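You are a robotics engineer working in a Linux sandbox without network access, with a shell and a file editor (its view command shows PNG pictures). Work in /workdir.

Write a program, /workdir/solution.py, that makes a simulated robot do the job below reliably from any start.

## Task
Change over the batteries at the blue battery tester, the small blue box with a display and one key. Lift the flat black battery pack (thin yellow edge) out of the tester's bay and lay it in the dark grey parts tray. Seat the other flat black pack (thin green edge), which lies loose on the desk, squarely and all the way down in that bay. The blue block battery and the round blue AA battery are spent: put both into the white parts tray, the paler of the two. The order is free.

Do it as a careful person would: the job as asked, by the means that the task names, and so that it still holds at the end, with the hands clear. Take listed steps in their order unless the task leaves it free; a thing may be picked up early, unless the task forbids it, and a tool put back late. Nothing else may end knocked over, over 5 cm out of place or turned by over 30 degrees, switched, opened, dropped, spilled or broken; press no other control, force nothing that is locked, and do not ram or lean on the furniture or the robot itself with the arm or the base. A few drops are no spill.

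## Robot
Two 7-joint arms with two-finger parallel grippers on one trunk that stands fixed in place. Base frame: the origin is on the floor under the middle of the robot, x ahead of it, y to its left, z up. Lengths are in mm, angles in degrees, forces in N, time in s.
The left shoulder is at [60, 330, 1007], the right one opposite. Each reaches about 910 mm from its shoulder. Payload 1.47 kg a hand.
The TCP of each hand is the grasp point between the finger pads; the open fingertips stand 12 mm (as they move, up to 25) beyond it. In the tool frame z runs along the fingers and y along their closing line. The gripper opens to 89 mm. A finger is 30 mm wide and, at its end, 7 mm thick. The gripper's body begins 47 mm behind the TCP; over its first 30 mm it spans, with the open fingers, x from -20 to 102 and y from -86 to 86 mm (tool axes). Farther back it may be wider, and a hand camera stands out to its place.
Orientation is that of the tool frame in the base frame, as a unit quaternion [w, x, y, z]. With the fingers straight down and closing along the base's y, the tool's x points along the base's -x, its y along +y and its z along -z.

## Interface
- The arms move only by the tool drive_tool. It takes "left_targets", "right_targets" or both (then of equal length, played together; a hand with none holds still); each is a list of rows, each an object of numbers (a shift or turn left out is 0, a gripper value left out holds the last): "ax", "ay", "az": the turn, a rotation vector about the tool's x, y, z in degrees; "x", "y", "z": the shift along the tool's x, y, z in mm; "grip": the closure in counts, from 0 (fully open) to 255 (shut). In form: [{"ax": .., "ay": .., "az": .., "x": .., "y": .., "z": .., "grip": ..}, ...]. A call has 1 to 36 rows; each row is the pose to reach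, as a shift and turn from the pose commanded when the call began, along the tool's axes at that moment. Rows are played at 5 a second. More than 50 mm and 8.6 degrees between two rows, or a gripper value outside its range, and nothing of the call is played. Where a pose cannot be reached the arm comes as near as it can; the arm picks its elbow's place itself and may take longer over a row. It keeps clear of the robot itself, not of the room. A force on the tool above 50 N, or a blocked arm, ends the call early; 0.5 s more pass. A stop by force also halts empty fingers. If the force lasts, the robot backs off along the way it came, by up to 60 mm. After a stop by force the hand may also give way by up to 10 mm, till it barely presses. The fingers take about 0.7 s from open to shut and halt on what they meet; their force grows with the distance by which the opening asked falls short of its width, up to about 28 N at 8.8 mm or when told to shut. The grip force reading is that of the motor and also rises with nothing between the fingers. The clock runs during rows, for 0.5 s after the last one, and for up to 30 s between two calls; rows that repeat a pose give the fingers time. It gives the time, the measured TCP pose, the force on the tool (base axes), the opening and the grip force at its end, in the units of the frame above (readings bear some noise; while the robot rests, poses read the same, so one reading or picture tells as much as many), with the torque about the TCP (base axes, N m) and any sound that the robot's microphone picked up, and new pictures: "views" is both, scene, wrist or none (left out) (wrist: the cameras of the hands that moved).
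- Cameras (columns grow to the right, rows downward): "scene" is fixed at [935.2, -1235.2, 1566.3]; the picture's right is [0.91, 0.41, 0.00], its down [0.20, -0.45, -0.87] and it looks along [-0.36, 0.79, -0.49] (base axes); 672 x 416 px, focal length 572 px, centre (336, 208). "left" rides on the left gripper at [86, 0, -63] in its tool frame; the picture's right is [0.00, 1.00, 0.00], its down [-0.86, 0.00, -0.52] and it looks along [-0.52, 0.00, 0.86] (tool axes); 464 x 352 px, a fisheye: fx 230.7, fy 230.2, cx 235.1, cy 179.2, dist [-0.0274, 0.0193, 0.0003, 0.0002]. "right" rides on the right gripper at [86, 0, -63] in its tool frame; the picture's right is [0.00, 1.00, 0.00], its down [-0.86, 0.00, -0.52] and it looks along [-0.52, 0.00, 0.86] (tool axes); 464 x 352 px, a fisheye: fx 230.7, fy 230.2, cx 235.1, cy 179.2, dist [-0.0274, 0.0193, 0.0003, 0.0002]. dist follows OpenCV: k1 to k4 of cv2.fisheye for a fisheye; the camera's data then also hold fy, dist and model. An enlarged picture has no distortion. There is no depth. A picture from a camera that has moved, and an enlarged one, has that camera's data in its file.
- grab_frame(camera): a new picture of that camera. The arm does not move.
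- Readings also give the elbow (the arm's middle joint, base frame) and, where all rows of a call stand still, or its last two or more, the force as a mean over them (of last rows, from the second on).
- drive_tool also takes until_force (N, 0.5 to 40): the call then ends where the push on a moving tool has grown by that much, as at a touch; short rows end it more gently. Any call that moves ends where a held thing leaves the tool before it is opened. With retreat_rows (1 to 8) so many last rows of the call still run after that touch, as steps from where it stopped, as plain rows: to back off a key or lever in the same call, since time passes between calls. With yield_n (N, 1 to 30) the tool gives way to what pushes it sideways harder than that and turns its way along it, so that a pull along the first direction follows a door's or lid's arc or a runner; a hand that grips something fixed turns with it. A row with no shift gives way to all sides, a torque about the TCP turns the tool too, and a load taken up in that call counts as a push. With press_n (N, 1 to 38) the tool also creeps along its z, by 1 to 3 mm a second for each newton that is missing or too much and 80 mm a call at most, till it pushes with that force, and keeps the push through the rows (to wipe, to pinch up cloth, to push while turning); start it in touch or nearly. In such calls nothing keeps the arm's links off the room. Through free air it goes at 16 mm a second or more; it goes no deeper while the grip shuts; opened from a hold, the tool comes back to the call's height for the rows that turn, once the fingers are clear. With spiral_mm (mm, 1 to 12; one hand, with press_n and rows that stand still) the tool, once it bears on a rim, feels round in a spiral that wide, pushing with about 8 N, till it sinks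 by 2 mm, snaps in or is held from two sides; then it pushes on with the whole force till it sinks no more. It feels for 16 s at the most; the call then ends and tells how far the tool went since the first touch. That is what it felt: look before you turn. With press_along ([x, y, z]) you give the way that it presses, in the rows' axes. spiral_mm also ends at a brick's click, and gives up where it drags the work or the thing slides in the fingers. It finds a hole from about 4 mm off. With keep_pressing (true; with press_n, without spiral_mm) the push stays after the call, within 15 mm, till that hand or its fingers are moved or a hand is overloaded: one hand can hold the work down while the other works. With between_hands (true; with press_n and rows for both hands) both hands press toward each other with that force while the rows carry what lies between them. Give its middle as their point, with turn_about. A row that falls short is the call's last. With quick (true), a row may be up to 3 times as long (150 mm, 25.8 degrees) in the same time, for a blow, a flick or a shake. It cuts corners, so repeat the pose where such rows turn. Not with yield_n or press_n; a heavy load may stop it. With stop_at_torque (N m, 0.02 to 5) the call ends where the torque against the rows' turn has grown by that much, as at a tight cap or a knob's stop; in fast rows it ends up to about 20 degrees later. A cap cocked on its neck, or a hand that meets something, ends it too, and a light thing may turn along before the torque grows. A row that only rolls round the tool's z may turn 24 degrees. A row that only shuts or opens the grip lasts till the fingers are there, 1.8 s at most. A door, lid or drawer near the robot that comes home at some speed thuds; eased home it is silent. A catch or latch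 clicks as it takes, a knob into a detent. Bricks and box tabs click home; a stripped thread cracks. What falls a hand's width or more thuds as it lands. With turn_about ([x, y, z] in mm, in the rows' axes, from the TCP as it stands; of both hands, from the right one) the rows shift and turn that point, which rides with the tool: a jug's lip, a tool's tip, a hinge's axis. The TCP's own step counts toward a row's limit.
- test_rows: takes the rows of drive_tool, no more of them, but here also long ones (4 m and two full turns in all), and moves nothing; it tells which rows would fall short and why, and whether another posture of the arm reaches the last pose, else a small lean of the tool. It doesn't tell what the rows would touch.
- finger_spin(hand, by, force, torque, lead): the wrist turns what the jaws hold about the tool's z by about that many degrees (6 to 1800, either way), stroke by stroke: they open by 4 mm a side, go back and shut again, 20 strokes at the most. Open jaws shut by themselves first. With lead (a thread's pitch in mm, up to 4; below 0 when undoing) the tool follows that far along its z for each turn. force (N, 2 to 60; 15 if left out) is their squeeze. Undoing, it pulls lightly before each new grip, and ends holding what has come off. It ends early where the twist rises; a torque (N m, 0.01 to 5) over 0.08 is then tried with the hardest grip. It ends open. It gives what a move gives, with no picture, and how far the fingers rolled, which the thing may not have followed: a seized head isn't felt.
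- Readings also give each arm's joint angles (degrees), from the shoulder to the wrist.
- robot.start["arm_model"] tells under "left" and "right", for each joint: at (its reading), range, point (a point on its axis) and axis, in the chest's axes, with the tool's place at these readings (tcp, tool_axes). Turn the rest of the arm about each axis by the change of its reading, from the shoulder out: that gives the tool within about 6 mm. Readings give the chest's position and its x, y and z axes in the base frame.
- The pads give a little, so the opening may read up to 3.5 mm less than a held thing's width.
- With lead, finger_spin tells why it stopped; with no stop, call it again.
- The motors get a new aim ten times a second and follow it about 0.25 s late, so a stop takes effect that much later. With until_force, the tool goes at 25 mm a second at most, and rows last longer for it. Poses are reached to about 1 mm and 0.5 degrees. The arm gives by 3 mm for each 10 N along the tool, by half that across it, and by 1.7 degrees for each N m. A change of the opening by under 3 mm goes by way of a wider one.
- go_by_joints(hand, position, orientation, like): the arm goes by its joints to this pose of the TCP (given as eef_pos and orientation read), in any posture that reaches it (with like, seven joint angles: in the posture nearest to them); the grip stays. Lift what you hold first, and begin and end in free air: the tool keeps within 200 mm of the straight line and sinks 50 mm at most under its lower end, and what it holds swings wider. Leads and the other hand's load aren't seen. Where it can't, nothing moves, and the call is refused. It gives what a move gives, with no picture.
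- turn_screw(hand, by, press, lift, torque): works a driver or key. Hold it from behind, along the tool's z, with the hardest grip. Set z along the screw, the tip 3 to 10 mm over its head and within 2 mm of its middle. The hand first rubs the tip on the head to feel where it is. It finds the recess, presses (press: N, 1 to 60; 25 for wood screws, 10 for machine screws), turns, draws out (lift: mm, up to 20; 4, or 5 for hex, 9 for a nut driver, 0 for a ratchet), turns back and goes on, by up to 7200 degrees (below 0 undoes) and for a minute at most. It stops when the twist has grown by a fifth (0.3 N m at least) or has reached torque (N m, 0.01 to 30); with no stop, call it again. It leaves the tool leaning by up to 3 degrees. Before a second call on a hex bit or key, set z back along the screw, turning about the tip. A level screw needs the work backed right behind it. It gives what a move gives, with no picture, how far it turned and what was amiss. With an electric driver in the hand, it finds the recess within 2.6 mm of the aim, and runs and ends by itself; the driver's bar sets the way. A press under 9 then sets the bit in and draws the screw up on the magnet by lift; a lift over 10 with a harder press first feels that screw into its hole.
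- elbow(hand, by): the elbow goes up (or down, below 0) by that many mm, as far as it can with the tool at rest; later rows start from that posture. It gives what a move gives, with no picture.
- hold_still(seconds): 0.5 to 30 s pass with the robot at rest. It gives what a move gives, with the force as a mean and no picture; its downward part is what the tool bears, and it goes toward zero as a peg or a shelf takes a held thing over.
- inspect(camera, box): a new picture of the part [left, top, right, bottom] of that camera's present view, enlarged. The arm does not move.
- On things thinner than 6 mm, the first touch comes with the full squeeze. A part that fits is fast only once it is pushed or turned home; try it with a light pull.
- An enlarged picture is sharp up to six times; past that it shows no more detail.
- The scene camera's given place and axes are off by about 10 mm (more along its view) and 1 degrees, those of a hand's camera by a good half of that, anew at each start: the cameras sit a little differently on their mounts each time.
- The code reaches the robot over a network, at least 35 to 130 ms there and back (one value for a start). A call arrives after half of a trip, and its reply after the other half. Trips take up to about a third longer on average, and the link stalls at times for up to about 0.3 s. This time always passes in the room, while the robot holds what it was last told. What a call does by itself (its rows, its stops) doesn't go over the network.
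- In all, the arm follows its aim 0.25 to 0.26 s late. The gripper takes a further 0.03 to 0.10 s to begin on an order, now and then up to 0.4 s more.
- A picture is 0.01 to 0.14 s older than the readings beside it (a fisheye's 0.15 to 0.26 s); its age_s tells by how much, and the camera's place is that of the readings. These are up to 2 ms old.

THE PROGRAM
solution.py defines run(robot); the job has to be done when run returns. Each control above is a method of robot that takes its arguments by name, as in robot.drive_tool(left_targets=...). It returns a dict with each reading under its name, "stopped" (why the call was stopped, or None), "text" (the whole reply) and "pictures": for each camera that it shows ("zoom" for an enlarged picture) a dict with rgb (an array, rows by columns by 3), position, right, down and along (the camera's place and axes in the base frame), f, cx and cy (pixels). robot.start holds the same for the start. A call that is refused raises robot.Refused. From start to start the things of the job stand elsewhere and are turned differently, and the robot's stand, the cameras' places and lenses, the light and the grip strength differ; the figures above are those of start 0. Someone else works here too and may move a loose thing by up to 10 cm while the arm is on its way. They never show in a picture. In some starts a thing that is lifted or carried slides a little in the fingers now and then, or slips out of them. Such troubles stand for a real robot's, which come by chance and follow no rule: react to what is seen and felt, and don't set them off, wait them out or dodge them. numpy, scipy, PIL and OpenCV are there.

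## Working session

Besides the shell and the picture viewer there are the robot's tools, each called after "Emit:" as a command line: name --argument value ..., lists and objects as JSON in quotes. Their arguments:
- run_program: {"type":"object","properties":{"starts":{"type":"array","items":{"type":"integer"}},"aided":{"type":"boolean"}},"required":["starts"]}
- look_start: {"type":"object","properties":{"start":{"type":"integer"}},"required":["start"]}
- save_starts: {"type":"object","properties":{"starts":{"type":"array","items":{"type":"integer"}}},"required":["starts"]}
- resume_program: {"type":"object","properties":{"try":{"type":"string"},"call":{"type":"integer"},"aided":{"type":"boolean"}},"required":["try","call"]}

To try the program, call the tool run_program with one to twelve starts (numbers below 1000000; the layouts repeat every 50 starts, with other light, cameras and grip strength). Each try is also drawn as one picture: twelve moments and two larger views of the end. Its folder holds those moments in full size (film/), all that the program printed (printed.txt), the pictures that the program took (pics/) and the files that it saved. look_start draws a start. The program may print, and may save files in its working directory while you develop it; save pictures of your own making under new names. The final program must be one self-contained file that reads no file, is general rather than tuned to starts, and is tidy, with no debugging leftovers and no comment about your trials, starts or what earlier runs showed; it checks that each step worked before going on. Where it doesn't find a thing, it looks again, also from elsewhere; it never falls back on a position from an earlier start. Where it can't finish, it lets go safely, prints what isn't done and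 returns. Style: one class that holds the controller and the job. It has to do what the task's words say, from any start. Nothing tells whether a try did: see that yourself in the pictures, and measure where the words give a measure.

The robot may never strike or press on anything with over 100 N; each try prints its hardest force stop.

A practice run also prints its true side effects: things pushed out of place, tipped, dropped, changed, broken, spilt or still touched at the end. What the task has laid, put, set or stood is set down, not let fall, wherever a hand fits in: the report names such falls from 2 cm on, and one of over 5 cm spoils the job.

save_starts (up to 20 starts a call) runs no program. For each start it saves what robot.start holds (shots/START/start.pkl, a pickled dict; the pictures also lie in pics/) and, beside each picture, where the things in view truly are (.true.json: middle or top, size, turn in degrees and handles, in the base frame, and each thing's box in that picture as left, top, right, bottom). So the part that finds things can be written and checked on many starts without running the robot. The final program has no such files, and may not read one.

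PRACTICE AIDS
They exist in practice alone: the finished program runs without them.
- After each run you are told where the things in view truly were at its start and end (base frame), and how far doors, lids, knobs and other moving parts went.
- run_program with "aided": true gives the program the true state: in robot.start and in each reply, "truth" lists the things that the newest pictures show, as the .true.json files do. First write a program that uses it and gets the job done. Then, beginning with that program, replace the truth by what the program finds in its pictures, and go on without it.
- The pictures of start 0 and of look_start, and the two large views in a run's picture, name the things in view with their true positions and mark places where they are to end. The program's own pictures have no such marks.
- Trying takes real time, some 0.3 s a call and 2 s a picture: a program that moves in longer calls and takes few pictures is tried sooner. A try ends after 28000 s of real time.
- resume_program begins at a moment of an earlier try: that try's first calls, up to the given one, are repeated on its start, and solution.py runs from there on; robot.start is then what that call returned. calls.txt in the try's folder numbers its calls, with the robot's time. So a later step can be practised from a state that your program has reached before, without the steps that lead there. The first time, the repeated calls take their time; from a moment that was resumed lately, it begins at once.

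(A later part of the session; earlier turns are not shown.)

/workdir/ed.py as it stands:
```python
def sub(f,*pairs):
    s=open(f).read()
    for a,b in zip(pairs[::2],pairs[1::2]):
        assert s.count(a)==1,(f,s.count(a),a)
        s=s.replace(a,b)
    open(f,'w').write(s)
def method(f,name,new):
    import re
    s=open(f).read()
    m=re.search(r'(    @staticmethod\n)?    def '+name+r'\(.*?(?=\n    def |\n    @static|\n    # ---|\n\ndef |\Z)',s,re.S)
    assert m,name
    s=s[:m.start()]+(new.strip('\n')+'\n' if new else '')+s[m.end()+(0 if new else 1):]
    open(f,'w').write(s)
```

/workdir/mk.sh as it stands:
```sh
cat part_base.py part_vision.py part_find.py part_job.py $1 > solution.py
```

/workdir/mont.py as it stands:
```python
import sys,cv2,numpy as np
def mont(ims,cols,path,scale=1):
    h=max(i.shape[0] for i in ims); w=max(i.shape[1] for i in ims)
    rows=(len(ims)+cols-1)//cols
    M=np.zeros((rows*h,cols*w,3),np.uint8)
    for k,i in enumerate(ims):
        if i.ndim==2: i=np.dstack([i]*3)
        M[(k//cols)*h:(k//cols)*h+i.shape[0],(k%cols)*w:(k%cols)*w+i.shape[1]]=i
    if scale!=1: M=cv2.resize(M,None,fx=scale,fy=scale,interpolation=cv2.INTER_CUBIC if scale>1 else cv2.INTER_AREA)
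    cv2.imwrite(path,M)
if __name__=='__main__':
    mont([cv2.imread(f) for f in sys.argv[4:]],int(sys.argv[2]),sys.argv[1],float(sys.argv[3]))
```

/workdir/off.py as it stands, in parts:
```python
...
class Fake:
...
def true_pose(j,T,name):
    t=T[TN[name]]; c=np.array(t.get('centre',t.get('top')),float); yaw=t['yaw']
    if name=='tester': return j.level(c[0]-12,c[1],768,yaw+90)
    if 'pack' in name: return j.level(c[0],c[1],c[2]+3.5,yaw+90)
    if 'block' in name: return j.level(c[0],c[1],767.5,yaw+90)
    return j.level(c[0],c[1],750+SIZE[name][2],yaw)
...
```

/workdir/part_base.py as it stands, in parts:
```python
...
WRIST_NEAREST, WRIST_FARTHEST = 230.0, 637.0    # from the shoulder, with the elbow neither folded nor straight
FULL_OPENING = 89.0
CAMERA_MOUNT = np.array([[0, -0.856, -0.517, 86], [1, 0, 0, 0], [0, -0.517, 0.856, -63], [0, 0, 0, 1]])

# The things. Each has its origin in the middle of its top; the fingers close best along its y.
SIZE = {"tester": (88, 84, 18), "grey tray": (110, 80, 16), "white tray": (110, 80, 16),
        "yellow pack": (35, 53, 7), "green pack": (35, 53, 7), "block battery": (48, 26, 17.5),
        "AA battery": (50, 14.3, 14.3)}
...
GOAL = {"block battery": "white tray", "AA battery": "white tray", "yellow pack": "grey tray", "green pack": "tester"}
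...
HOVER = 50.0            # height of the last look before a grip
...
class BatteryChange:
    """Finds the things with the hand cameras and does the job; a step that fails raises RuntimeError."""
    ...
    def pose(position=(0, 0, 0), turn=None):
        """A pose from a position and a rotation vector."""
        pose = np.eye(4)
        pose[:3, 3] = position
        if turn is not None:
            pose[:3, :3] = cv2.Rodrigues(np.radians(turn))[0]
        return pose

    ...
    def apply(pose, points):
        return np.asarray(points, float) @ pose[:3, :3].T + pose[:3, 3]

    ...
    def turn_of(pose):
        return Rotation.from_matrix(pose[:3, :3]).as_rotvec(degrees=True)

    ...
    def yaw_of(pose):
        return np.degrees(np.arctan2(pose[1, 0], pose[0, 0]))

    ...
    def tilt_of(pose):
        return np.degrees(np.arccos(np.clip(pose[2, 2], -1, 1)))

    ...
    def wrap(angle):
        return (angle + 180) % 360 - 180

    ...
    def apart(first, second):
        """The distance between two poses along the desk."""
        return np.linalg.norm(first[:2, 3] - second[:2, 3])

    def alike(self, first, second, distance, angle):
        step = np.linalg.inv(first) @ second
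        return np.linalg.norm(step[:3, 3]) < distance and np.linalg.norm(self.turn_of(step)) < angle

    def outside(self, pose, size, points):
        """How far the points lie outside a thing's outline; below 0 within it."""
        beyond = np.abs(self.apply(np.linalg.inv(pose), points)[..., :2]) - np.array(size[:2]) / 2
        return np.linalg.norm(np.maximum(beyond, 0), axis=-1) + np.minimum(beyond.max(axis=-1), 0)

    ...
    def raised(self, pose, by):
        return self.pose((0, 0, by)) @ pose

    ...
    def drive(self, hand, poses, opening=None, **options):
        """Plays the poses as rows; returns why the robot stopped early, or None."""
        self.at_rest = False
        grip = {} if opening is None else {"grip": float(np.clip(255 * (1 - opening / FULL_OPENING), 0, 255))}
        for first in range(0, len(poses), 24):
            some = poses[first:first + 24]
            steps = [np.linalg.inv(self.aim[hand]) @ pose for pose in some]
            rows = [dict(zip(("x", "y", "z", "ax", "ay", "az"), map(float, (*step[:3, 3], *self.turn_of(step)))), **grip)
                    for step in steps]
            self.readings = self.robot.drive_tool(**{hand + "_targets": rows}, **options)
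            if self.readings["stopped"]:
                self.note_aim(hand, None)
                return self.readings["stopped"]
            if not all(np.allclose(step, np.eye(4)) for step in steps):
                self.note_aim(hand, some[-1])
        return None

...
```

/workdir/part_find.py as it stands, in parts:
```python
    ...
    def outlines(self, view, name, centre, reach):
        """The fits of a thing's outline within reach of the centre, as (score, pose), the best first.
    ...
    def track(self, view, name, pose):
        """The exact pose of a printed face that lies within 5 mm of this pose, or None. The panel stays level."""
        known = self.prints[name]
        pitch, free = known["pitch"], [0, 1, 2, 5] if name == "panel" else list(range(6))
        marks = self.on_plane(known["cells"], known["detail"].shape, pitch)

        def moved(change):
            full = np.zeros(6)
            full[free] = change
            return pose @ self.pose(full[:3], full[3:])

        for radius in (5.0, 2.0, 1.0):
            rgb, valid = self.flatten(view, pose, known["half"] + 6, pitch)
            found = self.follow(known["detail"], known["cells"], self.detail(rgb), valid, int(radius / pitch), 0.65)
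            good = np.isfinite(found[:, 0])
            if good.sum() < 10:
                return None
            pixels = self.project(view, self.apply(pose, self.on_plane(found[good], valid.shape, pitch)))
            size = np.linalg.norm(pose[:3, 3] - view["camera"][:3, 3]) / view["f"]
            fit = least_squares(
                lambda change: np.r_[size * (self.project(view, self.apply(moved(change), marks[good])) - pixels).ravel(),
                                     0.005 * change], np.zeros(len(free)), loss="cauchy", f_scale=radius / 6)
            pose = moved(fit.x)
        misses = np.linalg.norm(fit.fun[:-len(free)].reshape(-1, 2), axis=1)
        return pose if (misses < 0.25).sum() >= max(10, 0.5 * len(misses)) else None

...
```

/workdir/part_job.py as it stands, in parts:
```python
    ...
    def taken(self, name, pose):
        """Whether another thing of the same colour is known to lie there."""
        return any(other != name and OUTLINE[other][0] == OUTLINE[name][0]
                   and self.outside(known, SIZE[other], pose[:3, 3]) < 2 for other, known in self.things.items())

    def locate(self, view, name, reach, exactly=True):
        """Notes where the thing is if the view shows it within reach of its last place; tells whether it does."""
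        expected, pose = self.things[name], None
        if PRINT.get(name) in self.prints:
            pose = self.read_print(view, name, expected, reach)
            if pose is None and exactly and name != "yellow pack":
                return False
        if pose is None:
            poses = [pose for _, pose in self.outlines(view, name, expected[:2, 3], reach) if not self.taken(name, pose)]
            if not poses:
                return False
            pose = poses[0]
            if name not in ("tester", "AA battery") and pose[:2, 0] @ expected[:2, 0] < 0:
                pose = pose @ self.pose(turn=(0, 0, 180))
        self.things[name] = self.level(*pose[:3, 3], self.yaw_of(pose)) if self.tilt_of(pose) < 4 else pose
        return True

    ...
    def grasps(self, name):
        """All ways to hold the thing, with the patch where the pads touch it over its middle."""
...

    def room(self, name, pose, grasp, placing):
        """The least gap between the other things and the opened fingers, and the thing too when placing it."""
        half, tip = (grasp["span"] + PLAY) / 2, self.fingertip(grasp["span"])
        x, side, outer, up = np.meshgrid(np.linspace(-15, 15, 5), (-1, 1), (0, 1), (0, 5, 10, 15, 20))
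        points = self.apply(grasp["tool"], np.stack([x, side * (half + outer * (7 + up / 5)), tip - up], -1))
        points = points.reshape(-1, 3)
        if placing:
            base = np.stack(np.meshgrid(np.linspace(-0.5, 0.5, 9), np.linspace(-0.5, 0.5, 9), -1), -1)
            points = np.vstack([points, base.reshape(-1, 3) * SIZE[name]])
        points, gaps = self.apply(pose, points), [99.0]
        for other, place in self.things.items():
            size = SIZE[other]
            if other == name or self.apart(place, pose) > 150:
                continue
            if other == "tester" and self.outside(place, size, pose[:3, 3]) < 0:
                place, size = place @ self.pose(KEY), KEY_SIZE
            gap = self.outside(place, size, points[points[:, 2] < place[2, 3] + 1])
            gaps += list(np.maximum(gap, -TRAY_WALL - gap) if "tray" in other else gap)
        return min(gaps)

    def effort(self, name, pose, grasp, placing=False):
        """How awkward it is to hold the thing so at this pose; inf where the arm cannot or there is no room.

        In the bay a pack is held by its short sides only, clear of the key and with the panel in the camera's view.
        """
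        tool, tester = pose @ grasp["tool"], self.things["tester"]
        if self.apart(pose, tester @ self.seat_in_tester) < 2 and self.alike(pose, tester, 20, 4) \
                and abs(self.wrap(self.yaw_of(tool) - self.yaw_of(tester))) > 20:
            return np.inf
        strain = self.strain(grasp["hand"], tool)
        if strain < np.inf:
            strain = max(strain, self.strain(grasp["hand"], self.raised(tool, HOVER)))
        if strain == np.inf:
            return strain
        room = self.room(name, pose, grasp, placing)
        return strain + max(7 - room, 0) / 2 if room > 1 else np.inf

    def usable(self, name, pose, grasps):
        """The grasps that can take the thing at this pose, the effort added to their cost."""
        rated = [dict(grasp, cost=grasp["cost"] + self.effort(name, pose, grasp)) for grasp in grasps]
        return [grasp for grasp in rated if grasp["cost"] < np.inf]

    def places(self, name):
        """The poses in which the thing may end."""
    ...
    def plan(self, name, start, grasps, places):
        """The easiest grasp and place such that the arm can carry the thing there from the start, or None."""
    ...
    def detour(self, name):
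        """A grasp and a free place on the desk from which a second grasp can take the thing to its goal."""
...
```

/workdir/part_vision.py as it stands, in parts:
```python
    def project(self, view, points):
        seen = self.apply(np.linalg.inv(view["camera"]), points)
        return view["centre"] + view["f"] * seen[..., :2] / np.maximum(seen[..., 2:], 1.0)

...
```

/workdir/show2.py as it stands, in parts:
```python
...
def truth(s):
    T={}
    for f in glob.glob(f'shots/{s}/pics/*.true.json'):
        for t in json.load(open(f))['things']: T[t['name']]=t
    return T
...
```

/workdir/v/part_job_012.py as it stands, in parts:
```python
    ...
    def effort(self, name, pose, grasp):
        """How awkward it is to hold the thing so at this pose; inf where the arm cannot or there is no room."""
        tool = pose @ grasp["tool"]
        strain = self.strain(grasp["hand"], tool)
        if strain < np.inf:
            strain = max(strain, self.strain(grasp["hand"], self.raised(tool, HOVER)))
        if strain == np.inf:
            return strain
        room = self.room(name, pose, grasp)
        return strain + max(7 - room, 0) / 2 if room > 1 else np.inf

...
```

```bash
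cd /workdir && cat > e4.py <<'EOF'
from ed import *
f='part_job.py'
sub(f,'''        tool, tester = pose @ grasp["tool"], self.things["tester"]
        if self.apart(pose, tester @ self.seat_in_tester) < 2 and self.alike(pose, tester, 20, 4) \\
                and abs(self.wrap(self.yaw_of(tool) - self.yaw_of(tester))) > 20:
            return np.inf
        strain = self.strain(grasp["hand"], tool)
        if strain < np.inf:
            strain = max(strain, self.strain(grasp["hand"], self.raised(tool, HOVER)))
        if strain == np.inf:
            return strain
''','''        tool = pose @ grasp["tool"]
        strain = self.strain(grasp["hand"], tool)
        if strain < np.inf:
            strain = max(strain, self.strain(grasp["hand"], self.raised(tool, HOVER)))
        if strain == np.inf or (abs(self.yaw_of(grasp["tool"])) > 45 and self.in_bay(pose)):
            return np.inf
''','''    def room(self,''','''    def in_bay(self, pose):
        return "tester" in self.things and self.alike(pose, self.things["tester"] @ self.seat_in_tester, 3, 4)

    def room(self,''',
'''            poses = [pose for _, pose in self.outlines(view, name, expected[:2, 3], reach) if not self.taken(name, pose)]
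''','''            fits = self.outlines(view, name, expected[:2, 3], reach)
            poses = [pose for _, pose in fits if not self.taken(name, pose)]
''')
sub('part_base.py','''            steps = [np.linalg.inv(self.aim[hand]) @ pose for pose in some]
            rows = [dict(zip(("x", "y", "z", "ax", "ay", "az"), map(float, (*step[:3, 3], *self.turn_of(step)))), **grip)
                    for step in steps]
''','''            steps = [np.linalg.inv(self.aim[hand]) @ pose for pose in some]
            rows = [dict(zip(ROW_KEYS, np.r_[step[:3, 3], self.turn_of(step)].tolist()), **grip) for step in steps]
''','''FULL_OPENING = 89.0
''','''FULL_OPENING = 89.0
ROW_KEYS = ("x", "y", "z", "ax", "ay", "az")
''')
sub('part_find.py','''            return pose @ self.pose(full[:3], full[3:])

''','''            return pose @ self.pose(full[:3], full[3:])

        def residuals(change, points, pixels):
            size = np.linalg.norm(pose[:3, 3] - view["camera"][:3, 3]) / view["f"]
            return np.r_[size * (self.project(view, self.apply(moved(change), points)) - pixels).ravel(), 0.005 * change]

''','''            size = np.linalg.norm(pose[:3, 3] - view["camera"][:3, 3]) / view["f"]
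            fit = least_squares(
                lambda change: np.r_[size * (self.project(view, self.apply(moved(change), marks[good])) - pixels).ravel(),
                                     0.005 * change], np.zeros(len(free)), loss="cauchy", f_scale=radius / 6)
''','''            fit = least_squares(residuals, np.zeros(len(free)), args=(marks[good], pixels), loss="cauchy",
                                f_scale=radius / 6)
''','''            return np.r_[size * (self.project(view, self.apply(moved(change), points)) - pixels).ravel(), 0.005 * change]
''','''            off = self.project(view, self.apply(moved(change), points)) - pixels
            return np.r_[size * off.ravel(), 0.005 * change]
''')
EOF
python3 e4.py && sh mk.sh dev_log.py && python3 -c "import solution" && awk 'length>120{print FILENAME": "FNR": "length}' part_*.py; python3 show2.py | head -60
```

```text
 0  bay:732,-100,764/-90 gr:567,137,753/-48 aa:634,-14,757/130 bl:616,200,759/-90 G:496,-310,751/159 W:600,293,751/150 L [ 369  132 1077] R [ 446 -673 1027] 
 1  bay:732,-100,764/-90 gr:512,-106,753/-54 aa:636,84,757/17 bl:616,200,759/-90 G:547,-208,751/10 W:473,123,751/-107 L [ 442  136 1025] R [ 438 -151 1045] 
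 2  bay:732,-100,764/-90 gr:455,50,753/26 aa:650,64,757/110 bl:616,200,759/-90 G:574,-334,751/112 W:487,191,751/4 L [ 440  144 1000] R [ 424 -186 1024] 
 3  bay:782,-100,764/-90 gr:630,-20,753/-18 aa:654,68,757/169 bl:666,200,759/-90 G:513,-361,751/-91 W:528,206,751/0 L [ 419  196 1086] R [ 423 -189 1049] 
 4  bay:732,-100,764/-90 gr:641,-7,753/138 aa:629,85,757/68 bl:616,200,759/-90 G:465,-293,751/-88 W:545,64,751/-99 L [ 417  202 1018] R [ 466 -162 1012] 
 5  bay:832,-100,764/-90 gr:576,-31,753/178 aa:712,20,757/-140 bl:716,200,759/-90 G:630,-342,751/79 W:666,302,751/116 L [ 442  136 1058] R [ 434 -160  990] 
 6  bay:732,-100,764/-90 gr:520,-243,753/-173 aa:619,-19,757/-150 bl:616,200,759/-90 G:466,-105,751/-73 W:597,342,751/-59 L [ 437  152 1025] R [ 351 -605 1087] 
 7  bay:782,-100,764/-90 gr:588,27,753/-85 aa:695,75,757/143 bl:666,200,759/-90 G:542,-336,751/140 W:587,316,751/-151 L [ 466  261 1024] R [ 427 -180 1011] 
 8  bay:782,-50,764/-90 gr:582,-65,753/23 aa:693,-21,757/106 bl:666,250,759/-90 G:558,-237,751/83 W:501,218,751/12 L [ 428  176 1070] R [ 410 -215 1051] 
 9  bay:782,-100,764/-90 gr:573,-87,753/-81 aa:682,-75,757/135 bl:666,200,759/-90 G:495,-254,751/-69 W:594,375,751/15 L [ 423  187 1070] R [ 431 -168 1043] 
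10  bay:782,-100,764/-90 gr:522,-316,753/-131 aa:691,93,757/-19 bl:666,200,759/-90 G:560,-160,751/-53 W:582,38,751/-82 L [ 442  136 1018] R [ 409 -216 1053] 
11  bay:782,-50,764/-90 gr:615,64,753/36 aa:668,-27,757/-50 bl:666,250,759/-90 G:673,-199,751/-153 W:587,361,751/128 L [431 169 998] R [ 376 -110 1071] 
12  bay:732,-100,764/-90 gr:448,16,753/105 aa:633,-23,757/3 bl:616,200,759/-90 G:489,-399,751/57 W:619,329,751/70 L [ 448  228 1027] R [ 435 -159 1049] 
13  bay:782,-100,764/-90 gr:694,92,753/-60 aa:655,-24,757/74 bl:666,200,759/-90 G:544,-211,751/-159 W:584,321,751/-174 L [592 302 999] R [ 374 -115 1077] [0.001, 0.0, 1.0, 0.0]
14  bay:732,-100,764/-90 gr:465,-56,753/-103 aa:646,17,757/-90 bl:616,200,759/-90 G:468,-312,751/12 W:588,290,751/31 L [ 432  165 1069] R [ 440 -145  991] 
15  bay:832,-100,764/-90 gr:553,90,753/47 aa:759,17,757/-78 bl:716,200,759/-90 G:549,-192,751/-95 W:570,301,751/100 L [ 429  174 1011] R [ 359 -157 1086] 
16  bay:782,-100,764/-90 gr:666,-69,753/-148 aa:654,68,757/-162 bl:666,200,759/-90 G:595,-261,751/-130 W:511,46,751/140 L [ 446  123 1052] R [ 417 -200 1066] 
17  bay:732,-150,764/-90 gr:433,17,753/117 aa:628,-39,757/69 bl:616,150,759/-90 G:524,-163,751/-9 W:563,315,751/32 L [440 144 997] R [ 423 -189 1036] 
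18  bay:732,-50,764/-90 gr:539,-148,753/-25 aa:631,163,757/15 bl:616,250,759/-90 G:489,-45,751/98 W:483,266,751/-162 L [ 421  192 1086] R [ 427 -180 1036] 
19  bay:782,-50,764/-90 gr:680,-64,753/72 aa:653,41,757/-170 bl:666,250,759/-90 G:510,-164,751/70 W:550,295,751/150 L [ 411  212 1087] R [ 442 -138 1009] 
20  bay:782,-100,764/-90 gr:639,-63,753/34 aa:664,0,757/39 bl:666,200,759/-90 G:614,-196,751/115 W:507,152,751/135 L [ 431  169 1053] R [ 404 -227 1049] 
21  bay:782,-100,764/-90 gr:582,-101,753/-23 aa:703,121,757/-168 bl:666,200,759/-90 G:501,-386,751/114 W:585,107,751/-21 L [606 273 982] R [ 421 -193 1038] 
22  bay:832,-100,764/-90 gr:568,-300,753/-171 aa:701,-11,757/-29 bl:716,200,759/-90 G:573,-398,751/-146 W:724,349,751/77 L [ 427  178 1037] R [ 429 -173 1019] 
23  bay:782,-100,764/-90 gr:523,106,753/-13 aa:691,-36,757/108 bl:666,200,759/-90 G:601,-410,751/39 W:602,359,751/-64 L [ 442  139 1023] R [ 417 -200 1028] 
24  bay:832,-100,764/-90 gr:613,-112,753/4 aa:720,-12,757/-54 bl:716,200,759/-90 G:692,-385,751/-137 W:711,350,751/-10 L [ 415  205 1069] R [ 414 -206 1078] 
25  bay:782,-100,764/-90 gr:638,-236,753/-34 aa:688,11,757/177 bl:666,200,759/-90 G:510,-376,751/158 W:512,161,751/-172 L [ 429  175 1078] R [ 438 -282 1018] 
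26  bay:782,-100,764/-90 gr:534,-104,753/156 aa:661,81,757/-32 bl:666,200,759/-90 G:568,-322,751/56 W:545,137,751/34 L [ 442  137 1012] R [ 427 -178 1060] 
27  bay:782,-150,764/-90 gr:568,-204,753/-130 aa:666,57,757/118 bl:666,150,759/-90 G:627,-358,751/149 W:510,-24,751/-45 L [436 156 994] R [ 412 -210 1034] 
28  bay:782,-100,764/-90 gr:524,-34,753/107 aa:651,-3,757/122 bl:666,200,759/-90 G:515,-159,751/-29 W:633,337,751/118 L [ 422  190 1070] R [ 430 -172 1023] 
29  bay:782,-150,764/-90 gr:561,81,753/-129 aa:693,-37,757/-132 bl:666,150,759/-90 G:502,-279,751/173 W:548,245,751/-148 L [ 423  188 1085] R [ 436 -156  993] 
30  bay:782,-150,764/-90 gr:671,-364,753/7 aa:664,-64,757/-29 bl:666,150,759/-90 G:547,-434,751/64 W:564,3,751/-73 L [ 454   90 1028] R [ 387 -254 1068] 
31  bay:782,-50,764/-90 gr:682,-187,753/177 aa:693,19,757/92 bl:666,250,759/-90 G:506,-42,751/13 W:632,136,751/-11 L [ 425  184 1069] R [ 417 -200 1065] 
32  bay:782,-50,764/-90 gr:575,-93,753/172 aa:651,116,757/-110 bl:666,250,759/-90 G:573,-202,751/-166 W:506,90,751/-165 L [ 419  196 1031] R [ 363 -147 1083] 
33  bay:732,-50,764/-90 gr:544,-160,753/59 aa:647,87,757/-106 bl:616,250,759/-90 G:460,-317,751/133 W:529,102,751/-49 L [ 444  130 1040] R [ 435 -228 1017] 
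34  bay:732,-50,764/-90 gr:457,14,753/100 aa:629,-28,757/-56 bl:616,250,759/-90 G:452,-229,751/-1 W:615,161,751/-170 L [ 428  175 1078] R [ 426 -180 1002] 
35  bay:782,-100,764/-90 gr:531,-82,753/64 aa:677,-15,757/165 bl:666,200,759/-90 G:539,-418,751/-75 W:590,81,751/-52 L [ 382   85 1075] R [ 479 -236 1013] 
36  bay:782,-100,764/-90 gr:473,-286,753/-98 aa:665,23,757/-69 bl:666,200,759/-90 G:586,-308,751/86 W:526,23,751/-152 L [448 117 997] R [ 384 -258 1087] 
37  bay:782,-100,764/-90 gr:487,-121,753/-179 aa:670,-9,757/63 bl:666,200,759/-90 G:646,-305,751/-54 W:562,90,751/82 L [ 435  157 1029] R [ 421 -193 1047] 
38  bay:832,-50,764/-90 gr:725,37,753/112 aa:729,126,757/-132 bl:716,250,759/-90 G:665,-329,751/89 W:604,410,751/39 L [ 420  194 1032] R [ 464 -652 1054] 
39  bay:732,-100,764/-90 gr:493,-282,753/-77 aa:609,10,757/-41 bl:616,200,759/-90 G:605,-350,751/-169 W:490,160,751/-15 L [ 372  121 1083] R [ 486 -219  978] 
40  bay:782,-150,764/-90 gr:509,-12,753/-137 aa:687,48,757/45 bl:666,150,759/-90 G:576,-183,751/-60 W:505,222,751/-61 L [ 442  137 1013] R [ 414 -208 1085] 
41  bay:732,-150,764/-90 gr:450,-258,753/117 aa:635,-43,757/-17 bl:616,150,759/-90 G:548,-164,751/-8 W:458,12,751/-179 L [ 379  100 1079] R [ 403 -227 1087] 
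42  bay:782,-150,764/-90 gr:622,-176,753/125 aa:669,-87,757/11 bl:666,150,759/-90 G:604,-396,751/-169 W:556,170,751/-95 L [ 454   90 1019] R [ 534 -324  986] 
43  bay:782,-100,764/-90 gr:547,-301,753/87 aa:690,64,757/-151 bl:666,200,759/-90 G:642,-313,751/109 W:537,-52,751/118 L [ 448  115 1003] R [ 432 -274 1031] 
44  bay:782,-100,764/-90 gr:481,-251,753/143 aa:669,-4,757/-93 bl:666,200,759/-90 G:557,-367,751/110 W:656,357,751/152 L [439 146 991] R [ 477 -262  997] 
45  bay:782,-100,764/-90 gr:542,-190,753/-101 aa:706,-32,757/-178 bl:666,200,759/-90 G:505,-384,751/-35 W:580,332,751/29 L [ 420  195 1051] R [ 489 -305 1014] 
46  bay:832,-50,764/-90 gr:664,-240,753/-62 aa:749,139,757/86 bl:716,250,759/-90 G:679,-400,751/-134 W:646,361,751/-47 L [ 440  145 1002] R [ 418 -197 1056] 
47  bay:782,-150,764/-90 gr:691,-48,753/-31 aa:664,26,757/-91 bl:666,150,759/-90 G:506,-308,751/-165 W:587,134,751/-87 L [ 425  184 1074] R [ 408 -218 1087] 
48  bay:832,-150,764/-90 gr:554,-364,753/-138 aa:732,-84,757/133 bl:716,150,759/-90 G:639,-90,751/-79 W:569,39,751/-162 L [ 440  142 1011] R [ 568 -310 1023] 
49  bay:782,-100,764/-90 gr:707,-191,753/84 aa:697,-24,757/171 bl:666,200,759/-90 G:516,-278,751/-27 W:512,99,751/-120 L [497 195 990] R [ 428 -177 1025] [-0.001, 0.001, 1.0, 0.0]
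yellow-edged battery pack 1 [(0.0, 0.0, 767.0, '[53.0, 35.0, 7.0]', -90.0)]
grey parts tray 50 [(-225.0, -267.0, 751.0, '[100.0, 70.0]', 110.0), (-280.0, -129.0, 751.0, '[100.0, 70.0]', 173.0), (-208.0, -13.0, 751.0, '[100.0, 70.0]', -9.0)]
green-edged battery pack 50 [(-282.0, -108.0, 753.0, '[53.0, 35.0, 7.0]', 117.0), (-248.0, -4.0, 753.0, '[53.0, 35.0, 7.0]', 156.0), (-116.0, 31.0, 753.0, '[53.0, 35.0, 7.0]', -148.0)]
battery tester bay 1 [(0.0, 0.0, 764.0, '[55.0, 37.0]', -90.0)]
block battery 1 [(-116.0, 300.0, 759.0, '[26.0, 18.0, 48.0]', -90.0)]
white parts tray 50 [(-195.0, 411.0, 751.0, '[100.0, 70.0]', 128.0), (-126.0, 457.0, 751.0, '[100.0, 70.0]', 152.0), (-195.0, 284.0, 751.0, '[100.0, 70.0]', -87.0)]
aa battery 50 [(-96.0, 184.0, 757.0, '[50.0, 14.0, 15.0]', 17.0), (-104.0, 111.0, 757.0, '[50.0, 14.0, 15.0]', 69.0), (-112.0, 88.0, 757.0, '[50.0, 14.0, 15.0]', -54.0)]
parts tray 49 [(-222.0, -60.0, 758.0, '[110.0, 80.0, 16.0]', -53.0), (-266.0, -178.0, 758.0, '[110.0, 80.0, 16.0]', -27.0), (-187.0, 164.0, 758.0, '[110.0, 80.0, 16.0]', -99.0)]
antistatic brush 1 [(-34.0, -324.0, 758.0, '[138.0, 14.0, 17.0]', -82.0)]
heat key 1 [(55.0, -434.0, 770.0, 'None', None)]
```

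```bash
cd /workdir && cat show2.py | head -30; cat > t6.py <<'EOF'
from off import *
from show2 import truth
def gs(j,p):
    if not p: return 'None'
    g,pl=p; return f"{g['hand'][0]}{j.yaw_of(g['tool']):.0f}/{180-j.tilt_of(g['tool']):.0f}c{g['cost']:.1f}"
for n in range(50):
    j=BatteryChange(Fake(n)); T=truth(n)
    for name in SIZE: j.things[name]=true_pose(j,T,name)
    def free(name):
        pose=j.things[name]; bx=j.things['tester'][0,3]+12
        pts=[np.array([x,y,757.]) for x in np.arange(bx-280,bx-90,20) for y in np.arange(-400,400,20)]
        pts=[p for p in pts if all(j.outside(q,SIZE[o],p)>48 for o,q in j.things.items() if o!=name) and np.abs(p[:2]-(pose[:2,3]+(600,0))/2).max()<170]
        return sorted(pts,key=lambda s:np.linalg.norm(s-pose[:3,3]))
    j.free_spots=free
    out=f'{n:2d} '; t=time.time()
    for name in GOAL:
        for k in range(3):
            start=j.things[name]
            p=j.plan(name,start,j.usable(name,start,j.grasps(name)),j.places(name))
            d=p is None
            if d:
                try: p=j.detour(name)
                except RuntimeError: out+=f' {name[:2]}:FAIL'; break
            j.things[name]=p[1]; out+=f' {name[:2]}:'+gs(j,p)+(f'->({p[1][0,3]:.0f},{p[1][1,3]:.0f})' if d else '')
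            if not d: break
    print(out,f'{time.time()-t:.1f}s',flush=True)
EOF
sed -n '/^def truth/,/^for\|^if/p' show2.py | head -20
```

```text
import json,pickle,sys,glob,os
import numpy as np
def truth(s):
    T={}
    for f in glob.glob(f'shots/{s}/pics/*.true.json'):
        for t in json.load(open(f))['things']: T[t['name']]=t
    return T
if __name__=='__main__':
  allnames={}
  for s in sorted(int(x) for x in os.listdir('shots')):
    st=pickle.load(open(f'shots/{s}/start.pkl','rb'))
    T=truth(s)
    o=f'{s:2d} '
    for n,k in [('battery tester bay','bay'),('green-edged battery pack','gr'),('aa battery','aa'),('block battery','bl'),('grey parts tray','G'),('white parts tray','W')]:
        t=T.get(n)
        if t is None: o+=f' {k}:None'; continue
        c=t.get('centre',t.get('top'))
        o+=f' {k}:{c[0]:.0f},{c[1]:.0f},{c[2]:.0f}/{t["yaw"]:.0f}'
    print(o,'L',np.round(st['left_eef_pos']).astype(int),'R',np.round(st['right_eef_pos']).astype(int), st['left_orientation'] if st['left_orientation']!=[0,0,1,0] else '')
    b=T['battery tester bay']['top']
    for n,t in T.items():
        c=t.get('centre',t.get('top'))
        allnames.setdefault(n,set()).add((c[0]-b[0],c[1]-b[1],c[2],str(t.get('size')),t.get('yaw')))
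  for n,v in allnames.items():
    print(n,len(v),list(v)[:3])
def truth(s):
    T={}
    for f in glob.glob(f'shots/{s}/pics/*.true.json'):
        for t in json.load(open(f))['things']: T[t['name']]=t
    return T
if __name__=='__main__':
```

```bash
cd /workdir && timeout 570 python3 t6.py
```

```text
 0  bl:l0/0c0.6 AA:l180/0c0.0 ye:r0/9c0.9 gr:r0/9c0.9 0.5s
 1  bl:l0/0c0.0 AA:l0/0c0.1 ye:r0/9c0.9 gr:r0/3c1.2 0.8s
 2  bl:l0/0c0.0 AA:l180/0c0.1 ye:r0/3c1.4 gr:r0/9c1.6 0.7s
 3  bl:l0/0c0.0 AA:l180/0c0.0 ye:r0/18c2.4->(662,-100) ye:r0/0c0.2 gr:r0/18c2.8 0.8s
 4  bl:l0/0c0.0 AA:l180/0c0.5 ye:r0/3c1.4 gr:r180/0c0.0->(632,0) gr:r0/6c1.9 1.2s
 5  bl:l0/0c0.0 AA:l180/9c2.7 ye:r0/27c4.5 gr:r0/27c3.6 0.4s
 6  bl:l0/0c0.0 AA:l180/0c0.2 ye:r0/3c1.4 gr:r0/9c2.0 0.6s
 7  bl:l0/0c0.0 AA:l180/0c0.1 ye:r0/21c2.4 gr:r0/18c3.4 0.5s
 8  bl:l0/0c0.0 AA:r0/3c2.0 ye:l0/33c5.5 gr:r0/24c2.8 0.5s
 9  bl:l0/0c0.0 AA:l180/12c1.6 ye:r0/27c4.1 gr:l0/0c0.1->(582,-80) gr:r0/21c2.5 0.4s
10  bl:l0/0c0.0 AA:l0/0c0.0 ye:r0/27c4.1 gr:r0/0c0.9->(522,-320) gr:r0/21c2.7 0.8s
11  bl:l0/0c0.0 AA:l0/3c0.9 ye:r0/24c3.1 gr:r0/24c3.2 0.5s
12  bl:l0/0c0.0 AA:l0/0c0.1 ye:r0/6c1.1 gr:r0/9c2.3 0.6s
13  bl:l0/0c0.0 AA:l180/0c1.0 ye:r0/21c2.4 gr:r0/21c2.6 0.5s
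14  bl:l0/0c0.0 AA:l0/0c0.2 ye:r0/9c0.9 gr:r0/3c1.3 0.6s
15  bl:l0/0c0.0 AA:l0/36c4.2 ye:r0/27c4.5 gr:r0/27c3.3 0.3s
16  bl:l0/0c0.0 AA:l180/0c0.1 ye:r0/21c2.4 gr:r0/21c2.5 0.7s
17  bl:l0/0c0.0 AA:l180/0c0.4 ye:r0/3c0.4 gr:l180/0c0.9->(452,-40) gr:r0/3c1.4 2.2s
18  bl:l0/0c0.0 AA:l0/0c0.1 ye:r0/12c1.5 gr:r0/12c3.0 0.6s
19  bl:l0/0c0.0 AA:l180/0c0.1 ye:r0/24c3.1 gr:r180/0c0.1->(662,-80) gr:r0/21c4.4 0.7s
20  bl:l0/0c0.0 AA:r0/3c0.3 ye:r0/27c4.1 gr:r0/21c2.7 0.7s
21  bl:l0/0c0.0 AA:l180/0c0.1 ye:r0/21c2.4 gr:r0/18c3.7 0.4s
22  bl:l0/0c0.0 AA:l0/9c1.0 ye:r0/27c4.5 gr:r0/27c3.4 0.3s
23  bl:l0/0c0.0 AA:l180/6c2.4 ye:r0/21c2.4 gr:r0/18c3.3 0.4s
24  bl:l0/0c0.0 AA:l0/12c2.0 ye:r0/27c4.5 gr:r0/0c0.3->(612,-120) gr:r0/27c3.1 0.4s
25  bl:l0/0c0.0 AA:r180/9c1.0 ye:r0/21c2.4 gr:r0/18c3.4 0.6s
26  bl:l0/0c0.0 AA:l0/0c0.0 ye:r0/21c2.4 gr:r0/21c3.2 0.8s
27  bl:l0/0c0.0 AA:l180/0c0.1 ye:r0/18c1.9 gr:r0/15c3.2 0.5s
28  bl:l0/0c0.0 AA:l180/0c0.0 ye:r0/21c2.4 gr:l180/0c0.2->(522,-40) gr:r0/21c2.8 0.7s
29  bl:l0/0c0.0 AA:r180/12c1.2 ye:r0/18c1.9 gr:r0/18c2.2 0.4s
30  bl:l0/0c0.0 AA:r0/0c0.2 ye:r0/15c1.9 gr:r0/18c2.4 0.6s
31  bl:l0/0c0.0 AA:l180/9c1.4 ye:r0/24c3.1 gr:r0/24c3.1 0.5s
32  bl:l0/0c0.0 AA:l180/0c0.5 ye:r0/24c3.1 gr:r0/24c3.3 0.7s
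33  bl:l0/0c0.0 AA:l0/0c0.4 ye:r0/12c1.5 gr:r0/12c2.2 0.8s
34  bl:l0/0c0.0 AA:l0/0c0.0 ye:r0/15c1.5 gr:r0/12c2.5 0.6s
35  bl:l0/0c0.0 AA:r180/3c0.4 ye:r0/21c2.4 gr:r0/21c3.0 0.6s
36  bl:l0/0c0.0 AA:l0/0c0.1 ye:r0/18c2.4->(662,-100) ye:r0/0c0.2 gr:r0/0c1.2->(502,-240) gr:r0/21c2.8 1.1s
37  bl:l0/0c0.0 AA:r0/3c0.4 ye:r0/21c2.4 gr:r0/21c2.9 0.7s
38  bl:l0/0c0.0 AA:l180/0c1.4 ye:r0/33c5.7->(712,-60) ye:r0/3c1.6 gr:l90/15c4.8->(692,60) gr:r0/33c3.9 0.7s
39  bl:l0/0c0.0 AA:r0/0c0.3 ye:r0/9c0.9 gr:r0/3c1.8 0.6s
40  bl:l0/0c0.0 AA:r0/12c1.2 ye:r0/15c1.9 gr:r0/18c2.4 0.5s
41  bl:l0/0c0.0 AA:r0/0c0.1 ye:r0/3c0.4 gr:r180/0c1.5->(452,-260) gr:r0/6c2.3 1.0s
42  bl:l0/0c0.0 AA:r0/9c1.1 ye:r0/18c1.9 gr:r180/0c0.0->(622,-180) gr:r0/18c2.4 0.7s
43  bl:l0/0c0.0 AA:l180/0c0.3 ye:r0/27c4.1 gr:r180/0c0.6->(542,-300) gr:r0/21c2.7 0.5s
44  bl:l0/0c0.0 AA:l0/3c0.9 ye:r0/27c4.1 gr:r0/21c3.2 0.5s
45  bl:l0/0c0.0 AA:l180/12c2.0 ye:r0/21c2.4 gr:l0/12c1.3->(542,-200) gr:r0/21c2.6 0.4s
46  bl:l0/0c0.0 AA:l180/9c2.9 ye:r0/33c5.7 gr:r0/0c0.0->(652,-240) gr:r0/33c3.8 0.5s
47  bl:l0/0c0.0 AA:l0/0c0.2 ye:r0/18c1.9 gr:r0/15c1.7 0.7s
48  bl:l0/0c0.0 AA:r180/12c2.3 ye:r0/24c3.7->(732,-220) ye:r0/0c0.3 gr:r0/0c0.6->(552,-340) gr:r0/24c3.0 0.7s
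49  bl:l0/0c0.0 AA:r180/6c0.7 ye:r0/21c2.4 gr:r180/0c0.0->(682,-200) gr:r0/21c2.8 0.7s
```

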